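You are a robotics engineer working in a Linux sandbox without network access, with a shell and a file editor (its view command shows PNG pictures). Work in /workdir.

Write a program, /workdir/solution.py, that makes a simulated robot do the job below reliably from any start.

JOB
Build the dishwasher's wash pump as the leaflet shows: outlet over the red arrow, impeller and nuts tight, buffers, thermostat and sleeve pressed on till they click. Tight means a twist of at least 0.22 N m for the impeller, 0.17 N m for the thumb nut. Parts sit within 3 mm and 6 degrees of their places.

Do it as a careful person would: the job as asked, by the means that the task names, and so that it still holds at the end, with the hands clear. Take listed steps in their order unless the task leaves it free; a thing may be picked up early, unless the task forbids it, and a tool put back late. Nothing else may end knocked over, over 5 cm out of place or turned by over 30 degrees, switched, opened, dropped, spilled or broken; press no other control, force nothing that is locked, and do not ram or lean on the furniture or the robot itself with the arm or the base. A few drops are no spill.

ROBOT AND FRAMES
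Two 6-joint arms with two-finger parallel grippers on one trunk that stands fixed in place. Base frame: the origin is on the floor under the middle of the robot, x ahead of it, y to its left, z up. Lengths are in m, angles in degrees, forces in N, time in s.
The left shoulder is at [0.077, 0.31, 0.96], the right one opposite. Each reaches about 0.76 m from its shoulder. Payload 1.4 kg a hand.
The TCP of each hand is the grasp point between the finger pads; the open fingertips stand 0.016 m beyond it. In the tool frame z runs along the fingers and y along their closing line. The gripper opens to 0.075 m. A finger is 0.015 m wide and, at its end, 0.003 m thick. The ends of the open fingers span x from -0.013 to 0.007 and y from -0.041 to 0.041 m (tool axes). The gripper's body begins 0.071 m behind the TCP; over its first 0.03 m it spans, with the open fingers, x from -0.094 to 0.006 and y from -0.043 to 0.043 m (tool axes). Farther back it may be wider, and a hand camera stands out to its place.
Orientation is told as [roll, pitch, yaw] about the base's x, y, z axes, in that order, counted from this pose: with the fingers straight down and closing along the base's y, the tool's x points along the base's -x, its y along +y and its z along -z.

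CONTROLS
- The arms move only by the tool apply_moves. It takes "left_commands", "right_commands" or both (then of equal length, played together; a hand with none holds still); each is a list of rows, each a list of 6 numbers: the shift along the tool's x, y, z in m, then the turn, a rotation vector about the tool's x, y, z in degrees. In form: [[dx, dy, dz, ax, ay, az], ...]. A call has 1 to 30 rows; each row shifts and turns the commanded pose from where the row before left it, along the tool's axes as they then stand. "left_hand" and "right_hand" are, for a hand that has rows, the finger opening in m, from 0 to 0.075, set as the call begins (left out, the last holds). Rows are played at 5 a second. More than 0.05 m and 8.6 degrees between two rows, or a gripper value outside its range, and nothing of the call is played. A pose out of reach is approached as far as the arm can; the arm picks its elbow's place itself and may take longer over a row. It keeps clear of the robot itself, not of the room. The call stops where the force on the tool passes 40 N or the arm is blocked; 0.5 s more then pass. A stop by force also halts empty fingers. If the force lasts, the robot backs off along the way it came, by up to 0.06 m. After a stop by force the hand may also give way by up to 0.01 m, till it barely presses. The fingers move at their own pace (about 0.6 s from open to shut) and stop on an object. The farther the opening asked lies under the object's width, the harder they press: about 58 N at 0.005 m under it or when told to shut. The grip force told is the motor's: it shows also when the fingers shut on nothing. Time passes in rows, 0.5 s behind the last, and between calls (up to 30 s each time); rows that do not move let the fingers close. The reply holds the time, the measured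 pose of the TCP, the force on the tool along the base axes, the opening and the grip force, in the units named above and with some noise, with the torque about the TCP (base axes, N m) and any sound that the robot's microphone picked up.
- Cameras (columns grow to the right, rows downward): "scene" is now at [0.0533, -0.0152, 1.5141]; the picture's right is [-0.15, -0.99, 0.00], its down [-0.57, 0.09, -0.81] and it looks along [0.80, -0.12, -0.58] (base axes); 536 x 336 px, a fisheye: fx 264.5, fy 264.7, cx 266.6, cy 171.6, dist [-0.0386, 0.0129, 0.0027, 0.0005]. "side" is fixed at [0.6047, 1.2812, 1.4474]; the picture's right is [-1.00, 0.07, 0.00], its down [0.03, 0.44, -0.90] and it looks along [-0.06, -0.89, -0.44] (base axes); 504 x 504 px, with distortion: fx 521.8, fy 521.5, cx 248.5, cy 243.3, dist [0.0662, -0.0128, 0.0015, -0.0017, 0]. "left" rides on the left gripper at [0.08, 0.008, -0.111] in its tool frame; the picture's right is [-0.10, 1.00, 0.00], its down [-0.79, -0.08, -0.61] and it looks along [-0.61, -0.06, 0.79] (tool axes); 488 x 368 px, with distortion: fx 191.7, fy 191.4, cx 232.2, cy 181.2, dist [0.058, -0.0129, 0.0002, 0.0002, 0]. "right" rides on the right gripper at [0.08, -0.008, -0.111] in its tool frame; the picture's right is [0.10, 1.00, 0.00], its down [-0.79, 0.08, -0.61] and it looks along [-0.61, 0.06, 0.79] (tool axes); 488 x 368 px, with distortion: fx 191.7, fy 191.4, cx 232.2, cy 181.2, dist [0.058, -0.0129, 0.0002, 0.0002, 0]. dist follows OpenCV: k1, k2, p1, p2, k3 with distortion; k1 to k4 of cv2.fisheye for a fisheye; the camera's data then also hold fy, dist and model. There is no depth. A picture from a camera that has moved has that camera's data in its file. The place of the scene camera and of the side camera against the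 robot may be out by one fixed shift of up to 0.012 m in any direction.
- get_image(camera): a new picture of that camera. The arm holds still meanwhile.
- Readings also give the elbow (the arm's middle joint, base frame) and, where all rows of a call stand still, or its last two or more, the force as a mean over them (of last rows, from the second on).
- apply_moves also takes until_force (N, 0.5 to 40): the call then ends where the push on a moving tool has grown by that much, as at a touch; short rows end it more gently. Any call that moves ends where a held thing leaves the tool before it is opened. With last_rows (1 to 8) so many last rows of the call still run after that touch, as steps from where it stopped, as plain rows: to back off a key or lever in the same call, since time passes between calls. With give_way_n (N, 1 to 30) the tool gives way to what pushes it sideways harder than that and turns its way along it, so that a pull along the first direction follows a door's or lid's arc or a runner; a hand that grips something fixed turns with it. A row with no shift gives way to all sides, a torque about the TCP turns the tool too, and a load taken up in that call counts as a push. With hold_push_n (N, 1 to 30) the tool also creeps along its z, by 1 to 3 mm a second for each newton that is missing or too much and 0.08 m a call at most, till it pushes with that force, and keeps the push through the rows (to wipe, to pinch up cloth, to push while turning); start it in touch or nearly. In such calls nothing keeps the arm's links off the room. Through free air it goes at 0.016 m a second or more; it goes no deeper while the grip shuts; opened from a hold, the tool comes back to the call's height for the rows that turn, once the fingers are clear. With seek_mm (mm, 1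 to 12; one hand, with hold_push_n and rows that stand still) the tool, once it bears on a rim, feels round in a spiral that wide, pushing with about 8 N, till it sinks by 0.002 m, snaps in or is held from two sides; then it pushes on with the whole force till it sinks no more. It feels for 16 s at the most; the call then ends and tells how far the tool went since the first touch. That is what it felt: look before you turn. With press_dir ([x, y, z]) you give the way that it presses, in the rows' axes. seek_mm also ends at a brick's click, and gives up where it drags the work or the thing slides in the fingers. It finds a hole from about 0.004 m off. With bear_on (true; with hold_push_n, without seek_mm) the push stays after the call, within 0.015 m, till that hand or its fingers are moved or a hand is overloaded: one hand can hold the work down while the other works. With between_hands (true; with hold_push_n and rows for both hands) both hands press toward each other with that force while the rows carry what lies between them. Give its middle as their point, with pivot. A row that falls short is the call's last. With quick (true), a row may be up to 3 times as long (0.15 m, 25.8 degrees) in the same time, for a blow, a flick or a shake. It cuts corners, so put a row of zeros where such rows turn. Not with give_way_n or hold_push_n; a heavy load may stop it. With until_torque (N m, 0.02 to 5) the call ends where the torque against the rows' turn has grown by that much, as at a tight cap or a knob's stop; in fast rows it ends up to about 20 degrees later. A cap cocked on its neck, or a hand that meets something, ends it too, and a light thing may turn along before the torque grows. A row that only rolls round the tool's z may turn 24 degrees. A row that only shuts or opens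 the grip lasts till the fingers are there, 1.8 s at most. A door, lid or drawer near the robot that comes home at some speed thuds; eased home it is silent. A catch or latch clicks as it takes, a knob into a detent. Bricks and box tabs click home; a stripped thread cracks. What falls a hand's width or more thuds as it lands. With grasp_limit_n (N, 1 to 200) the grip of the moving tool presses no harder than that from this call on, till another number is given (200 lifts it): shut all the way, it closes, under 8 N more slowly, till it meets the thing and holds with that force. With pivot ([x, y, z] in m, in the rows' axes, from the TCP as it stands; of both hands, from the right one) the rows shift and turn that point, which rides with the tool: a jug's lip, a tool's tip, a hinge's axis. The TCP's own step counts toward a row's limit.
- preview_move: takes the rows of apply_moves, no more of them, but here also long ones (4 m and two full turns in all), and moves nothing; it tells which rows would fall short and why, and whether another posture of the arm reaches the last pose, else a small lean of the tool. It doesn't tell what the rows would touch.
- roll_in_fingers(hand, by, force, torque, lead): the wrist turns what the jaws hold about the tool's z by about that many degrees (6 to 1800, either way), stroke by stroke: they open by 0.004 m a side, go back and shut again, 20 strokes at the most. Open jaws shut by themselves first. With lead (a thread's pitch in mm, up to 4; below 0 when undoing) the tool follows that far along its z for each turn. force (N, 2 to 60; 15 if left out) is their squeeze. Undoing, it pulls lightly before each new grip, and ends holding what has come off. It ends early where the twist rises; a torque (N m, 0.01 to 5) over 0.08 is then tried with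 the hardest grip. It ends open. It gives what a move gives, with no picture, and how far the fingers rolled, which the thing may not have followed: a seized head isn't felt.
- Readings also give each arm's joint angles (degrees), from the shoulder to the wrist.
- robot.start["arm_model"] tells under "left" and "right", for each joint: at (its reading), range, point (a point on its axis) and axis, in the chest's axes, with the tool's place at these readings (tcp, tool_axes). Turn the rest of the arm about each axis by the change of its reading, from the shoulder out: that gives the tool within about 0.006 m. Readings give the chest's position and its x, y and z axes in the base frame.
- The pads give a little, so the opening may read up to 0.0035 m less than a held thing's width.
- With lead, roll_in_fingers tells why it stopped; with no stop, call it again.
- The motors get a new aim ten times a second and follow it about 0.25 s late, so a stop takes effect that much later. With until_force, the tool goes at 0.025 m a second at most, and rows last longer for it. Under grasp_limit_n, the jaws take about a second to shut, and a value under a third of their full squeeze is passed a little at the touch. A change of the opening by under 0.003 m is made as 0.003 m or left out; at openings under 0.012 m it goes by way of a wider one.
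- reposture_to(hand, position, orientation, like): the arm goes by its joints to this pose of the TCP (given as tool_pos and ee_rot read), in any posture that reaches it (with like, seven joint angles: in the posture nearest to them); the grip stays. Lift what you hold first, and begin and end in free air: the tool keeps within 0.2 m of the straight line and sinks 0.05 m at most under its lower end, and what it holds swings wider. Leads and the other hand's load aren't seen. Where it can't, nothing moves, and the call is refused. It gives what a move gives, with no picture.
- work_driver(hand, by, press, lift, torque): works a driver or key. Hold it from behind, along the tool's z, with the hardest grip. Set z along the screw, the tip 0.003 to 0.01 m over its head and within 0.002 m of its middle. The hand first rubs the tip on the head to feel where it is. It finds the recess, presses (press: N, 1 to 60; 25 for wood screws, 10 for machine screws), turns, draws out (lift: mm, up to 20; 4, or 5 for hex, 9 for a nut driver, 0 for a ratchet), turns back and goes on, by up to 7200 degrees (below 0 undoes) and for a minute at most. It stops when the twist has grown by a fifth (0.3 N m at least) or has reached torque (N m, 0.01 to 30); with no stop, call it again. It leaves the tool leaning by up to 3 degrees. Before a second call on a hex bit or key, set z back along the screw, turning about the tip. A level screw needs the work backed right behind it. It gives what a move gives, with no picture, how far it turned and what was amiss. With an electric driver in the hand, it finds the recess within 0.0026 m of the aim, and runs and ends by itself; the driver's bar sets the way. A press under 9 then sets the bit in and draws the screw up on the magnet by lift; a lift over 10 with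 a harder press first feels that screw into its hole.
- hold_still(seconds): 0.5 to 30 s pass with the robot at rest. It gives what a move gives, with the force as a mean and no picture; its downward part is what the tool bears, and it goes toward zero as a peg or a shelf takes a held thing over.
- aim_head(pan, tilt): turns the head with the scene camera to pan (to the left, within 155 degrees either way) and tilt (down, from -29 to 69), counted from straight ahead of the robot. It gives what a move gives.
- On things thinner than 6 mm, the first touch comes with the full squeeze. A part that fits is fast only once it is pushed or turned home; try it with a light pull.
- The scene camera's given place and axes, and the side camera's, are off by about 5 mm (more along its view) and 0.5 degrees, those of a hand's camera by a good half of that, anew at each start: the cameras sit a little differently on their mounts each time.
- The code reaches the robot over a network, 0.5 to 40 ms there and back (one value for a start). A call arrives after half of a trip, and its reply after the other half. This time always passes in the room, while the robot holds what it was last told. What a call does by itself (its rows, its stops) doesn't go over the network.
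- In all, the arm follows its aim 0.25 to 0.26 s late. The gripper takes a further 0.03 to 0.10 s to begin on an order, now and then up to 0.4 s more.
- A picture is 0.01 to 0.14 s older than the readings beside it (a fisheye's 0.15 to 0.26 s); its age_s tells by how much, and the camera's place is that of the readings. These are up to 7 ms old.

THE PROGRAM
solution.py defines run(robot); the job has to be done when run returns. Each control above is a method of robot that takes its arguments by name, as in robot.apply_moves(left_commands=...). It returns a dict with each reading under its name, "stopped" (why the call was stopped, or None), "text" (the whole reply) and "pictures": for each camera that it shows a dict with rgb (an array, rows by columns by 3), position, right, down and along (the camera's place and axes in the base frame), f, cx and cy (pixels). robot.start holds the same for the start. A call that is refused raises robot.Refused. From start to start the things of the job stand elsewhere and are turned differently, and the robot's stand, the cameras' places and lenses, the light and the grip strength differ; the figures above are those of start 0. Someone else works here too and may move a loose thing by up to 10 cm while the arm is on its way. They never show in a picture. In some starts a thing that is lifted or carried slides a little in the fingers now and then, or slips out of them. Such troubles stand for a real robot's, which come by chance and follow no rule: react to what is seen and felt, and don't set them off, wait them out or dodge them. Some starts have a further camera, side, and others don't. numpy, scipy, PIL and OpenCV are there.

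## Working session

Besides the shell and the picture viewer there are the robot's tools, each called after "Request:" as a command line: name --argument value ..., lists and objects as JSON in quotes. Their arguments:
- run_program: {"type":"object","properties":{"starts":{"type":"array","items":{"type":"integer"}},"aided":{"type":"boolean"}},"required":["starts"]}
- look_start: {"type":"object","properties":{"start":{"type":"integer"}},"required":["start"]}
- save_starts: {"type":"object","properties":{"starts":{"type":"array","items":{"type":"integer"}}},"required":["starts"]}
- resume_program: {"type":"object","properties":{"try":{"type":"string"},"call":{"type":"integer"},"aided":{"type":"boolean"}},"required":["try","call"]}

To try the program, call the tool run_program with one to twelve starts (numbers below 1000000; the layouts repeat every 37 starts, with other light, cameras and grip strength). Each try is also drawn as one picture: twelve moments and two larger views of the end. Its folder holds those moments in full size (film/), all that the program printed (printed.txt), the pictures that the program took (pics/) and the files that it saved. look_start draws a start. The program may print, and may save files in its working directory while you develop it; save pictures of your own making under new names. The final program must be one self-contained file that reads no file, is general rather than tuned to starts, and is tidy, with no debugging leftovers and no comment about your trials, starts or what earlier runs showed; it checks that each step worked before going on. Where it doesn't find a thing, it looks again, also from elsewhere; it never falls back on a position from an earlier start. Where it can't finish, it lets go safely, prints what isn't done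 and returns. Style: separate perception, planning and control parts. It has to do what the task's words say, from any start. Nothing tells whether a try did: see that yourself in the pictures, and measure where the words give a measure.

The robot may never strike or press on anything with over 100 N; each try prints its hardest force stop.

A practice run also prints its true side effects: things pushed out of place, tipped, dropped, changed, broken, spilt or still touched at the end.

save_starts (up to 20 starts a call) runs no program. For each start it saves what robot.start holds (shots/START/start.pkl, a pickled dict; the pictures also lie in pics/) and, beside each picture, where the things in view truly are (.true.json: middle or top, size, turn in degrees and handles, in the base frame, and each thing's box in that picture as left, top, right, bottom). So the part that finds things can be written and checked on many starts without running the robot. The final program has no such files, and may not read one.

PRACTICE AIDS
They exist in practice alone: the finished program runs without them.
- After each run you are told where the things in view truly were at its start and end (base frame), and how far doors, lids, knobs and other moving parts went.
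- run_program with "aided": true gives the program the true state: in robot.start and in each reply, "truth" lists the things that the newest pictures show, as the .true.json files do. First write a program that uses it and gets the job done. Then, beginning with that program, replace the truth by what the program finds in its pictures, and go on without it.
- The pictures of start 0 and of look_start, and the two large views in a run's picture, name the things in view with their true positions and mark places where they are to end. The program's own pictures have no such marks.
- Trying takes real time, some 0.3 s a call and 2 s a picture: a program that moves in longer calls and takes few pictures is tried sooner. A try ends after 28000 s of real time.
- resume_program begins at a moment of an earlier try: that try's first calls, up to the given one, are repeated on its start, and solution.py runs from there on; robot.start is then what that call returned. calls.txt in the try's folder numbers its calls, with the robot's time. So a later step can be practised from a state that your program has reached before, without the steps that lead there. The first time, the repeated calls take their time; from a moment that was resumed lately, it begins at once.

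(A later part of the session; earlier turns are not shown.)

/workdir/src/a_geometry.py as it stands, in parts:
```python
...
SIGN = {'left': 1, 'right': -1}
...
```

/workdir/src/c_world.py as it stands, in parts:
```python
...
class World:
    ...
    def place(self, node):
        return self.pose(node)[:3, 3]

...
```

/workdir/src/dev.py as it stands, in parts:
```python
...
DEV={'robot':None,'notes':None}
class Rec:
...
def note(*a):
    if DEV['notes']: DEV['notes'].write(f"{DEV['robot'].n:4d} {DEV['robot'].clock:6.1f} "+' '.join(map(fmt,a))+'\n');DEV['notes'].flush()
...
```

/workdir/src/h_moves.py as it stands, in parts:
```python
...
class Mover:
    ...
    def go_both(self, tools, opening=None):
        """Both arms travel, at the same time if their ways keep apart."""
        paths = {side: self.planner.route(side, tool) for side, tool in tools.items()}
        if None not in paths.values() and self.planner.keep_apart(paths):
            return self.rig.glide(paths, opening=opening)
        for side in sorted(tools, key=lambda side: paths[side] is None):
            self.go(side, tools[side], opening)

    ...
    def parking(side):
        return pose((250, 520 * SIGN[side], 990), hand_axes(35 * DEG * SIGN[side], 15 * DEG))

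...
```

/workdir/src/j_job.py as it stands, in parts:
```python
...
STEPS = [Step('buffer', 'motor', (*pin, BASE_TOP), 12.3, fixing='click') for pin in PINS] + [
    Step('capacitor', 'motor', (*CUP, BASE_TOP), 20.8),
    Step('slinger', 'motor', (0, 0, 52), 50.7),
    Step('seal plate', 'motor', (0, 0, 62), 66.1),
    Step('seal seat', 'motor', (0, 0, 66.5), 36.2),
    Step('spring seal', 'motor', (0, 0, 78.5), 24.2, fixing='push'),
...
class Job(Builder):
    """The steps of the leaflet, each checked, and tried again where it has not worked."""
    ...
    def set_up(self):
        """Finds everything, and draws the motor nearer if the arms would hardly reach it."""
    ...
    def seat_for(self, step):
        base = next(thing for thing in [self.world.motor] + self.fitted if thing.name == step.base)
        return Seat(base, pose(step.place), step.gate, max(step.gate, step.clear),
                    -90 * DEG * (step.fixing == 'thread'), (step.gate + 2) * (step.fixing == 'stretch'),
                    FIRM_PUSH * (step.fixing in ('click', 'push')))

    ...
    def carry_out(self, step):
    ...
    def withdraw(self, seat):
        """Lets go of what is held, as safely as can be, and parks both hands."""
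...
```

View /workdir/v/a.png

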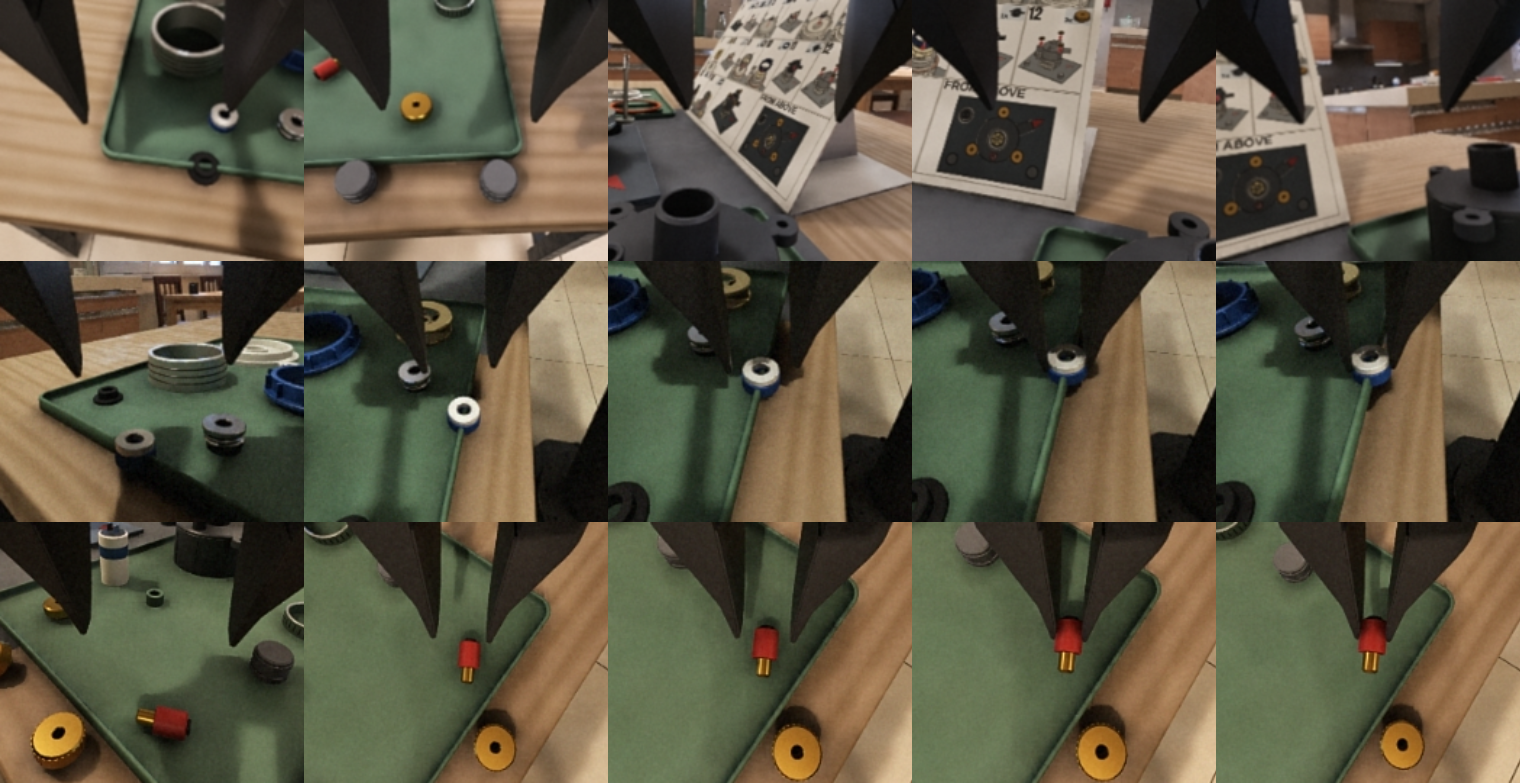

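```bash
cd /workdir; ls; wc -l src/*.py; cat x9.py; cat src/dev.py; cat mk.sh; cat g.sh
```

```text
__pycache__
an1.py
an10.py
an11.py
an12.py
an13.py
an14.py
an2.py
an3.py
an4.py
an5.py
an6.py
an7.py
an8.py
an9.py
b1.py
b2.py
ba0.py
cal1.py
col1.py
cv1.py
dbg1.py
det1.py
det2.py
df2.py
df3.py
dimfit.py
dims.py
dk.py
dr.py
e1.py
e2.py
e3.py
e4.py
e5.py
e6.py
ed.py
fake.py
fake2.py
fing.py
fit0.pkl
g.sh
g1.py
g2.py
geo.py
hous.pkl
hous2.pkl
lib.py
m1.py
m2.py
mk.sh
o0.txt
o1.txt
pics
pl1.py
q1.py
runs
shots
solution.py
src
src_old1
src_old2
src_old3
src_old4
src_old5
start0
t1.py
t2.py
t3.py
t4.py
t5.py
t6.py
tab.py
tmp
v
v1.py
x10.py
x11.py
x2.py
x3.py
x4.py
x5.py
x6.py
x7.py
x8.py
x9.py
xc.py
   234 src/a_geometry.py
   301 src/b_models.py
   250 src/c_world.py
   259 src/d_vision.py
    49 src/dev.py
   319 src/e_find.py
   582 src/f_plan.py
   167 src/g_control.py
   202 src/h_moves.py
   429 src/i_skills.py
   356 src/j_job.py
    61 src/xlib.py
  3209 total
def run(robot):
    robot=Rec(robot);job=Job(robot);w=DEV['world']=job.world
    try:
        job.set_up();note('motor now',w.place(w.motor))
        for k,step in enumerate(STEPS):
            note('STEP',k,step.part,time.time()-robot.t,time.process_time())
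            try: job.carry_out(step)
            except Trouble as e:
                note('FAILED',k,e);print('FAILED',k,e);job.withdraw(job.seat_for(step))
                if step.part in ('seal plate','housing','heater tube','sleeve'): break
        job.go_both({side:job.parking(side) for side in SIGN})
    except Exception: note(traceback.format_exc())
    note('END',time.time()-robot.t,time.process_time())
import pickle,time,os,traceback
np.set_printoptions(precision=2,suppress=True,linewidth=220)
DEV={'robot':None,'notes':None}
class Rec:
    def __init__(s,robot):
        s.robot=robot;s.start=robot.start;s.Refused=robot.Refused;s.f=open('log.pkl','wb');s.n=0;s.t=time.time();s.clock=robot.start.get('clock',0)
        pickle.dump(('start',{},robot.start),s.f);DEV.update(robot=s,notes=open('notes.txt','w'),looks=open('looks.pkl','wb'))
    def __getattr__(s,name):
        def call(**kw):
            r=getattr(s.robot,name)(**kw);s.n+=1;pickle.dump((name,kw,r),s.f);s.f.flush();s.clock=r.get('clock',s.clock)
            if s.clock>2600 or time.time()-s.t>6200: raise RuntimeError('time is up')
            T={}
            for t in r.get('truth') or []: T.setdefault(TRUE_NAMES.get(t['name'],t['name']),[]).append(t)
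            if T: DEV['truth']={**({'motor':DEV['truth']['motor']} if 'motor' in DEV.get('truth',{}) else {}),**T}
            for k,v in r.items():
                if 'sound' in k or 'heard' in k or 'micro' in k or 'leaves' in k or 'slip' in k: note('SOUND',k,v)
            return r
        return call
def fmt(x):
    if isinstance(x,(float,np.floating)): return f'{x:.2f}'
    if isinstance(x,dict): return '{'+' '.join(f'{getattr(k,"name",k)}:{fmt(v)}' for k,v in x.items())+'}'
    return str(x)
def note(*a):
    if DEV['notes']: DEV['notes'].write(f"{DEV['robot'].n:4d} {DEV['robot'].clock:6.1f} "+' '.join(map(fmt,a))+'\n');DEV['notes'].flush()
def all_nodes(w): return [w.bench,*w.hands.values(),*w.cameras.values(),*w.things,w.floor]
def dump_world(w,kind=np.float64):
    N=all_nodes(w);ix=lambda n:None if n is None else N.index(n)
    return dict(state=w.state.copy(),cov=w.covariance.astype(kind),nodes=[(ix(n.parent),n.local,n.misses) if isinstance(n,Node) else (n.q,n.sense,n.opening) for n in N[:-1]])
def load_world(w,d):
    N=all_nodes(w);w.state=d['state'].copy();w.covariance=d['cov'].astype(float);w.known={}
    for n,x in zip(N,d['nodes']):
        if isinstance(n,Node): n.parent,n.local,n.misses=None if x[0] is None else N[x[0]],x[1],x[2]
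        else: n.q,n.sense,n.opening=x
_update=Finder.update
def _logged(self,wanted=()):
    if not DEV['notes']: return _update(self,wanted)
    w=self.world;a=dump_world(w,np.float32);m=_update(self,wanted);b=dump_world(w);b['cov']=None
    pickle.dump((DEV['robot'].n,self.view.camera.name,[w.things.index(t) for t in wanted],a,b),DEV['looks']);DEV['looks'].flush()
    note('look',self.view.camera.name,{t:m.get(t,-1.) for t in wanted});return m
Finder.update=_logged
TRUE_NAMES={'wash motor':'motor','slinger ring':'slinger','housing gasket':'gasket','pump housing':'housing','motor capacitor':'capacitor','thumb nut':'nut','inlet sleeve':'sleeve','rubber buffer':'buffer'}
def true_of(thing):
    T=DEV.get('truth') or {};m=T.get('motor')
    if not m: return ''
    R=rotation(Z*(m[0]['yaw']+90)*DEG);o=np.array(m[0]['centre'])*1000;o[2]=740
    L=[((np.array(t['centre'])*1000-o)@R,t) for t in T.get(thing.name,[])]
    if not L: return 'TRUE none'
    w=DEV['world'];c,t=min(L,key=lambda l:norm(l[0]-w.relative(thing,w.motor)[:3,3]))
    return f"TRUE {c[:2].round(1)} z {t['foot_top_z'][0]*1000-740:.0f}..{t['foot_top_z'][1]*1000-740:.0f} yaw {t['yaw']-m[0]['yaw']:.1f} tilt {t['tilt']} myaw {m[0]['yaw']}"
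#!/bin/bash
# usage: mk.sh script.py
cd /workdir; cat src/[a-y]_*.py src/dev.py "$@" > solution.py; python -m py_compile solution.py
#!/bin/bash
# g.sh run [extra pattern]
grep -E "STEP|TROUBLE|FAILED|RESULT|Error|File|END|poke|SOUND|cut|lost${2:+|$2}" /workdir/runs/$1/notes.txt | cut -c1-${W:-140}
```

```bash
cd /workdir; cat src/j_job.py
```

```text
# =============================================================================================
# The job
# =============================================================================================

# A step of the leaflet: the part, what it sits on and where, the heights over that place at
# which it is threaded and at which it is clear of everything, and how it is made fast.
# When all three nuts are on, the first two are gone over again.
Step = namedtuple('Step', 'part base place gate clear fixing', defaults=(0., None))
STEPS = [Step('buffer', 'motor', (*pin, BASE_TOP), 12.3, fixing='click') for pin in PINS] + [
    Step('capacitor', 'motor', (*CUP, BASE_TOP), 20.8),
    Step('slinger', 'motor', (0, 0, 52), 50.7),
    Step('seal plate', 'motor', (0, 0, 62), 66.1),
    Step('seal seat', 'motor', (0, 0, 66.5), 36.2),
    Step('spring seal', 'motor', (0, 0, 78.5), 24.2, fixing='push'),
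    Step('impeller', 'motor', (0, 0, 92.5), 10.2, fixing='thread'),
    Step('gasket', 'seal plate', (0, 0, 4.5), 9., 44., 'stretch'),
    Step('heater tube', 'seal plate', (0, 0, 4.5), 9.5, 44.),
    Step('guide ring', 'heater tube', (0, 0, 22.5), 21.),
    Step('housing', 'motor', (0, 0, 70.5), 17.6, 58.),
] + [Step('nut', 'motor', (*stud, 118), 10.1, fixing='thread') for stud in STUDS + STUDS[:2]] + [
    Step('thermostat', 'housing', (*SOCKET, 52), 9.1, fixing='click'),
    Step('sleeve', 'housing', (0, 0, 47), 27., fixing='click'),
    Step('clamp ring', 'sleeve', (0, 0, 3.5), 36.1),
]
# Where the fingertips press on a part that has to go further down, and how far apart they are.
Poke = namedtuple('Poke', 'height opening radius', defaults=(0., 0.))
POKES = {'buffer': Poke(19.6), 'thermostat': Poke(27), 'sleeve': Poke(3.5, 38.5),
         'slinger': Poke(3, 16.5), 'gasket': Poke(4, radius=43.7)}
ATTEMPTS = 12
WORK_PLACE = (390., 0, TABLE_HEIGHT)  # where both arms reach the motor well
MAT = np.array([(-115., -40, 0), (0, 40, 0)])  # the motor's places on its mat, in the bench's frame


class Job(Builder):
    """The steps of the leaflet, each checked, and tried again where it has not worked."""

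    def __init__(self, robot):
        super().__init__(robot)
        self.fitted, self.tight, self.hemmed_in = [], set(), set()

    def loose(self, name):
        return [part for part in self.world.found() if part.name == name and part not in self.fitted]

    def set_up(self):
        """Finds everything, and draws the motor nearer if the arms would hardly reach it."""
        world = self.world
        self.find_bench()
        self.survey(lambda: all(part.parent is not None for part in world.parts))
        place = np.clip(transform(inverse(world.pose(world.bench)), WORK_PLACE), *MAT)
        first, seen = world.motor.local, True
        for _ in range(7):
            try:
                if not seen:
                    self.leave_motor()
                    self.find_motor()
                note('motor at', world.place(world.motor), spin_between(first, world.motor.local) / DEG)
                plan = self.planner.drawing(place, spin_between(first, world.motor.local))
                if plan is None:
                    return
                seen = self.pick(plan.side, world.motor, plan.grip)
                if seen:
                    self.drag(plan.side, transform(world.pose(world.bench), plan.seat.local[:3, 3]))
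                    self.leave_motor()
                    seen = self.look(plan.side, world.motor).get(world.motor, 0) > SEEN
            except Trouble as trouble:
                note('TROUBLE', trouble)
                seen = False
        self.leave_motor()
        self.find_motor()

    def leave_motor(self):
        """Lets go of the motor if a hand holds it, and takes the hands up."""
        world, motor = self.world, self.world.motor
        for side in SIGN:
            if self.held(side) is motor:
                self.let_go(side, motor, Seat(world.bench, pose()))
                world.constrain(motor, world.bench, pose(), [2, 3, 4], spread(0, .05, .02, 0)[2:5])
                world.loosen(motor, spread(2, 0, 0, 5))
            self.rise(side)

    def rise(self, side):
        """Takes a hand up off whatever it is near."""
        if Obstacles(self.world).gap(self.tool(side), *self.planner.body(side)) < 20:
            self.lift(side, 60)

    def seat_for(self, step):
        base = next(thing for thing in [self.world.motor] + self.fitted if thing.name == step.base)
        return Seat(base, pose(step.place), step.gate, max(step.gate, step.clear),
                    -90 * DEG * (step.fixing == 'thread'), (step.gate + 2) * (step.fixing == 'stretch'),
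                    FIRM_PUSH * (step.fixing in ('click', 'push')))

    def choose(self, name, seat):
        """The next move toward having a part of this kind on its seat: a thing and the plan for it.
        The part may have to be righted, or go by way of a free place, or have a neighbour moved."""
        world, planner = self.world, self.planner
        things = sorted(self.loose(name), key=lambda thing: (
            thing.fallen, round(tilt_of(thing.local) / .3), norm(world.place(thing)[:2])))
        for thing in things:
            if thing.parent is world.bench and (thing.fallen and name in TIPPED or thing.strayed and thing.shape.radius < 30):
                self.examine(thing)
            if thing.parent is None:
                raise Trouble('the %s is not where it seemed to be' % name)
            if name in TIPPED and is_tipped(thing.local):
                plan = planner.righting(thing)
            else:
                plan = planner.transfer(thing, world.pose(thing), seat) or planner.detour(thing, seat)
            if plan:
                return thing, plan
        for thing in things:
            if thing not in self.hemmed_in:
                self.hemmed_in.add(thing)
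                thing.strayed = True
                raise Trouble('no hand can bring the %s to its place' % name)
        for move in filter(None, map(planner.clearing, things)):
            return move
        for thing, plan in zip(things, map(planner.rescue, things)):
            if plan:
                return thing, plan
        if things:
            for thing in things:
                world.disbelieve(thing)
            raise Trouble('no hand can take up the %s' % name)
        for part in world.parts:
            part.fallen |= part.parent is None
        raise Lost('the %s is not to be found' % name)

    def seat_to_suit(self, side, thing, seat):
        """The turn of a seat that suits the way in which a part sits in the hand."""
        chosen = self.planner.placing(side, thing.name, inverse(thing.local), seat, Obstacles(self.world))[1]
        tool = raised(self.tool_over(thing, seat, seat.drop), 2.5)
        if chosen is None and (self.planner.margin(side, [tool]) < 1 or Obstacles(self.world).gap(
                tool, gripper_pieces(opening_for(HOLDS[thing.name], 4))) < .5):
            raise Trouble('the %s sits badly in the fingers' % thing.name)
        return chosen or seat

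    def fetch(self, name, seat):
        """Takes up a part; returns the hand, the part and the turn of the seat that suits the grip."""
        world = self.world
        for side in SIGN:
            thing = self.held(side)
            if thing and thing.name == name:
                return side, thing, self.seat_to_suit(side, thing, seat)
            if thing:
                self.put_away(side, thing)
        for _ in range(7):
            self.survey(lambda: self.loose(name))
            thing, plan = self.choose(name, seat)
            side, height = plan.side, 35 if thing.parent is world.bench else seat.clear + 15
            note('plan', name, side, plan.score, plan.seat.base.name, 'lean', tilt_of(-plan.grip) / DEG)
            if not self.pick(side, thing, plan.grip):
                self.rise(side)
                self.look(side, thing, seek=True)
                continue
            self.lift(side, height)
            self.check_hold(side, thing)
            world.loosen(thing, SLIDE)
            self.check_hold(side, thing, self.look(side, thing).get(thing, 1))
            note('in hand', difference(thing.local, inverse(plan.grip))[:3], difference(thing.local, inverse(plan.grip))[3:] / DEG)
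            if plan.seat.base is world.bench:
                self.put_down(side, thing, plan.seat)
            elif rows_between(thing.local, inverse(plan.grip)) < .4:
                return side, thing, plan.seat
            else:
                return side, thing, self.seat_to_suit(side, thing, plan.seat)
        raise Trouble('the %s could not be taken up' % name)

    def put_away(self, side, thing):
        """Sets a held part down at a free place, or where it came from, as gently as the hand can."""
        world, planner = self.world, self.planner
        spots, grip = planner.places_near_arm(side, thing, 10), inverse(thing.local)
        opening = min(world.hands[side].opening + 10, FULL_OPENING)
        if thing in self.origins:
            spots.append(transform(world.pose(world.bench) @ self.origins[thing], thing.shape.middle))
            spots[-1][2] = world.support_height(spots[-1])
        for _, release in releases(thing.name, grip, opening, rest_tilts(thing.name))[:4]:
            seat = planner.setting_down(side, grip, opening, release, spots, Obstacles(world))[1]
            if seat:
                return self.put_down(side, thing, seat)
        raise Trouble('there is no place to set the %s down' % thing.name)

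    def still_holds(self, side, thing):
        hand = self.world.hands[side]
        if hand.opening < hand.width - 3:
            return False
        self.world.loosen(thing, SLIDE)
        return self.look(side, thing).get(thing, 0) > GONE * .7 or not HOLDS[thing.name].nip

    def recover(self, trouble, seat):
        """Empties the hands and takes them up, so that the step can be tried again. A part that
        only seemed to have slipped stays in the hand."""
        world, dropped = self.world, []
        if isinstance(trouble, Crowded):
            self.planner.arm_gap = min(self.planner.arm_gap + 10, ARM_GAP + 20)
            for side in [side for side in SIGN if not self.held(side)]:
                with contextlib.suppress(Trouble):
                    self.rise(side)
                    self.park(side)
        for side in SIGN:
            thing, hand = self.held(side), world.hands[side]
            if thing and self.threaded(thing, seat):
                self.rig.ease(side)
                self.let_go(side, thing, seat)
                world.loosen(thing, spread(0, 1 + .5 * max(self.height(thing, seat), 0), 0, 0))
            elif thing and not self.still_holds(side, thing):
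                dropped.append((thing, world.place(thing)))
                world.lose(thing)
            elif thing and isinstance(trouble, Slipped):
                return
            elif thing:
                self.rise(side)
                self.put_away(side, thing)
            self.rise(side)
        for thing, site in dropped:
            self.search(thing, site, seat)
        self.find_motor()

    def deliver(self, side, thing, seat):
        """Brings a held part over its seat; returns the turn of the seat that it is over."""
        for count in range(3):
            arrived, motor_shows = self.bring(side, thing, seat)
            if not motor_shows and not count:
                self.find_motor()
            elif arrived:
                return seat
            seat = self.seat_to_suit(side, thing, seat)
        raise Trouble('the %s does not get over its place' % thing.name)

    def spots_on(self, thing):
        """Points to press on, with headings for the hand. A ring is pressed where it is highest."""
        height, _, radius = POKES[thing.name]
        if not radius:
            return [(Z * height, heading, 0) for heading in HEADINGS]
        there, points = self.world.pose(thing), ring(radius, height, 24)
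        return [(point, bearing(there[:3, :3] @ (point * (1, 1, 0))) + way * 90 * DEG, 2 * there[2, :3] @ point)
                for point in points for way in (1, -1)]

    def drive_home(self, side, thing, seat, fixing, attempt):
        """Takes a held part the rest of its way, makes it fast, and lets go of it."""
        foot = thing.local[:3, 3]
        if fixing == 'stretch':
            self.align(side, thing, seat)
        else:
            if not self.threaded(thing, seat):
                self.thread(side, thing, seat)
            self.run_down(side, thing, seat, loose=fixing is None)
        if fixing == 'thread':
            self.screw(side, thing, seat)
            self.tight.add(thing)
        elif fixing == 'click' and tilt_of(-self.tool(side)) < 50 * DEG and not HOLDS[thing.name].aside:
            self.press(side, foot, FIRM_PUSH)
        elif fixing == 'push':
            self.press(side, foot, FIRM_PUSH, self.height(thing, seat) - 2)
        elif fixing != 'stretch':
            stuck = 3.7 < self.height(thing, seat) < 9
            self.press(side, foot, min(3.5 + 6 * attempt + 12 * stuck, 16))
        self.let_go(side, thing, seat)
        self.world.loosen(thing, spread(0, 1 + .5 * max(self.height(thing, seat), 0), 0, 0))

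    def sits_well(self, side, thing, seat, leeway):
        """Takes the hand away and looks whether a part is on its seat."""
        merit = 0
        for height in (25, max(35, thing.shape.height - 10)):
            self.lift(side, height)
            merit = max(merit, self.watch(thing))
        for camera in (side, OTHER[side]):
            if merit < GONE:
                merit = self.inspect(camera, thing, 200.)
        if merit < GONE:
            self.search(thing, self.world.place(thing), seat)
            if thing.parent is not seat.base:
                return False
        twist = self.offset(thing, seat)[0]
        note('RESULT', thing.name, 'merit', merit, -twist[:3], twist[3:] / DEG, 'z', self.world.relative(thing, self.world.motor)[2, 3], true_of(thing))
        height, rocking = -twist[2], norm(twist[3:]) * thing.shape.radius
        return max(norm(twist[:2]) - 1, height, -height - 3, rocking + min(height, 0)) < leeway

    def attempt(self, step, seat, count):
        """Does what is still missing of a step; returns the hand that worked and the part."""
        world = self.world
        thing = next((part for part in self.loose(step.part) if self.threaded(part, seat)), None)
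        if thing is None:
            side, thing, seat = self.fetch(step.part, seat)
            self.drive_home(side, thing, self.deliver(side, thing, seat), step.fixing, 0)
        elif step.part in POKES and not (step.part in ('buffer', 'thermostat') and count % 2):
            most = FIRM_PUSH if step.fixing == 'click' else min(6 + 4 * count, 22)
            side = self.poke(thing, self.spots_on(thing), POKES[step.part].opening, most)
        else:
            plan = self.planner.transfer(thing, world.pose(thing), seat)
            if plan is None or not self.pick(plan.side, thing, plan.grip):
                raise Trouble('the %s cannot be taken hold of again' % step.part)
            side = plan.side
            self.drive_home(side, thing, seat, step.fixing, count)
        return side, thing

    def carry_out(self, step):
        world, seat, clicks = self.world, self.seat_for(step), self.rig.clicks
        self.planner.arm_gap, trouble, last_trouble = ARM_GAP, None, None
        for part in [part for part in self.fitted if part.name == step.part and self.threaded(part, seat)]:
            self.fitted.remove(part)
            self.tight.discard(part)
        for count in range(ATTEMPTS):
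            try:
                if trouble:
                    self.recover(trouble, seat)
                trouble = None
                side, thing = self.attempt(step, seat, count)
                fast = {'click': self.rig.clicks > clicks, 'thread': thing in self.tight}.get(step.fixing, True)
                if self.sits_well(side, thing, seat, 4 if step.fixing in ('click', 'thread') else 2.4) and fast:
                    self.fitted.append(thing)
                    world.loosen(world.motor, spread(.2, 0, 0, .1))
                    return
            except Trouble as new_trouble:
                note('TROUBLE', new_trouble)
                if isinstance(new_trouble, Lost) and isinstance(last_trouble, Lost):
                    raise
                trouble = last_trouble = new_trouble
        raise Trouble(str(trouble or 'the %s does not get home' % step.part))

    def withdraw(self, seat):
        """Lets go of what is held, as safely as can be, and parks both hands."""
        for _ in range(3):
            with contextlib.suppress(Trouble):
                return self.recover(None, seat)
        for side in SIGN:
            with contextlib.suppress(Trouble):
                if self.held(side):
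                    self.let_down(side, self.held(side))
                self.rise(side)
                self.park(side)

    def let_down(self, side, thing):
        """Lowers a held thing onto whatever is under it, and lets go."""
        world = self.world
        there = world.set_over(thing, world.pose(thing), transform(world.pose(thing), thing.shape.middle))
        seat = Seat(world.bench, inverse(world.pose(world.bench)) @ there)
        with contextlib.suppress(Trouble):
            self.sink(side, thing, seat, -1, 6, 3)
        self.rig.ease(side)
        self.let_go(side, thing, seat)


def run(robot):
    job, left = Job(robot), list(STEPS)
    try:
        job.set_up()
        while left:
            job.carry_out(left[0])
            left.pop(0)
        job.go_both({side: job.parking(side) for side in SIGN})
        print('The pump is assembled.')
    except Exception as trouble:
        print('Stopped:', trouble)
        print('Not done:', ', '.join(step.part for step in left) or 'parking the hands')
        job.withdraw(job.seat_for((left or STEPS)[0]))
```

```bash
cd /workdir; cat > x9.py <<'EOF'
def run(robot):
    robot=Rec(robot);job=Job(robot);w=DEV['world']=job.world;left=list(STEPS)
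    try:
        job.set_up();note('motor now',w.place(w.motor))
        while left:
            note('STEP',len(STEPS)-len(left),left[0].part,time.time()-robot.t,time.process_time())
            job.carry_out(left[0]);left.pop(0)
        job.go_both({side:job.parking(side) for side in SIGN})
        print('The pump is assembled.')
    except Exception as trouble:
        note('FAILED',len(STEPS)-len(left),trouble);note(traceback.format_exc());print('Stopped:',len(STEPS)-len(left),trouble)
        try: job.withdraw(job.seat_for((left or STEPS)[0]))
        except Exception: note(traceback.format_exc())
    note('END',time.time()-robot.t,time.process_time())
EOF
./mk.sh x9.py; df -h /workdir | tail -1; du -sh runs; free -m
```

```text
/dev/vda        252G   11G   71G  14% /
9.1G	runs
               total        used        free      shared  buff/cache   available
Mem:            3984         309        3733          13         129        3674
Swap:              0           0           0
```

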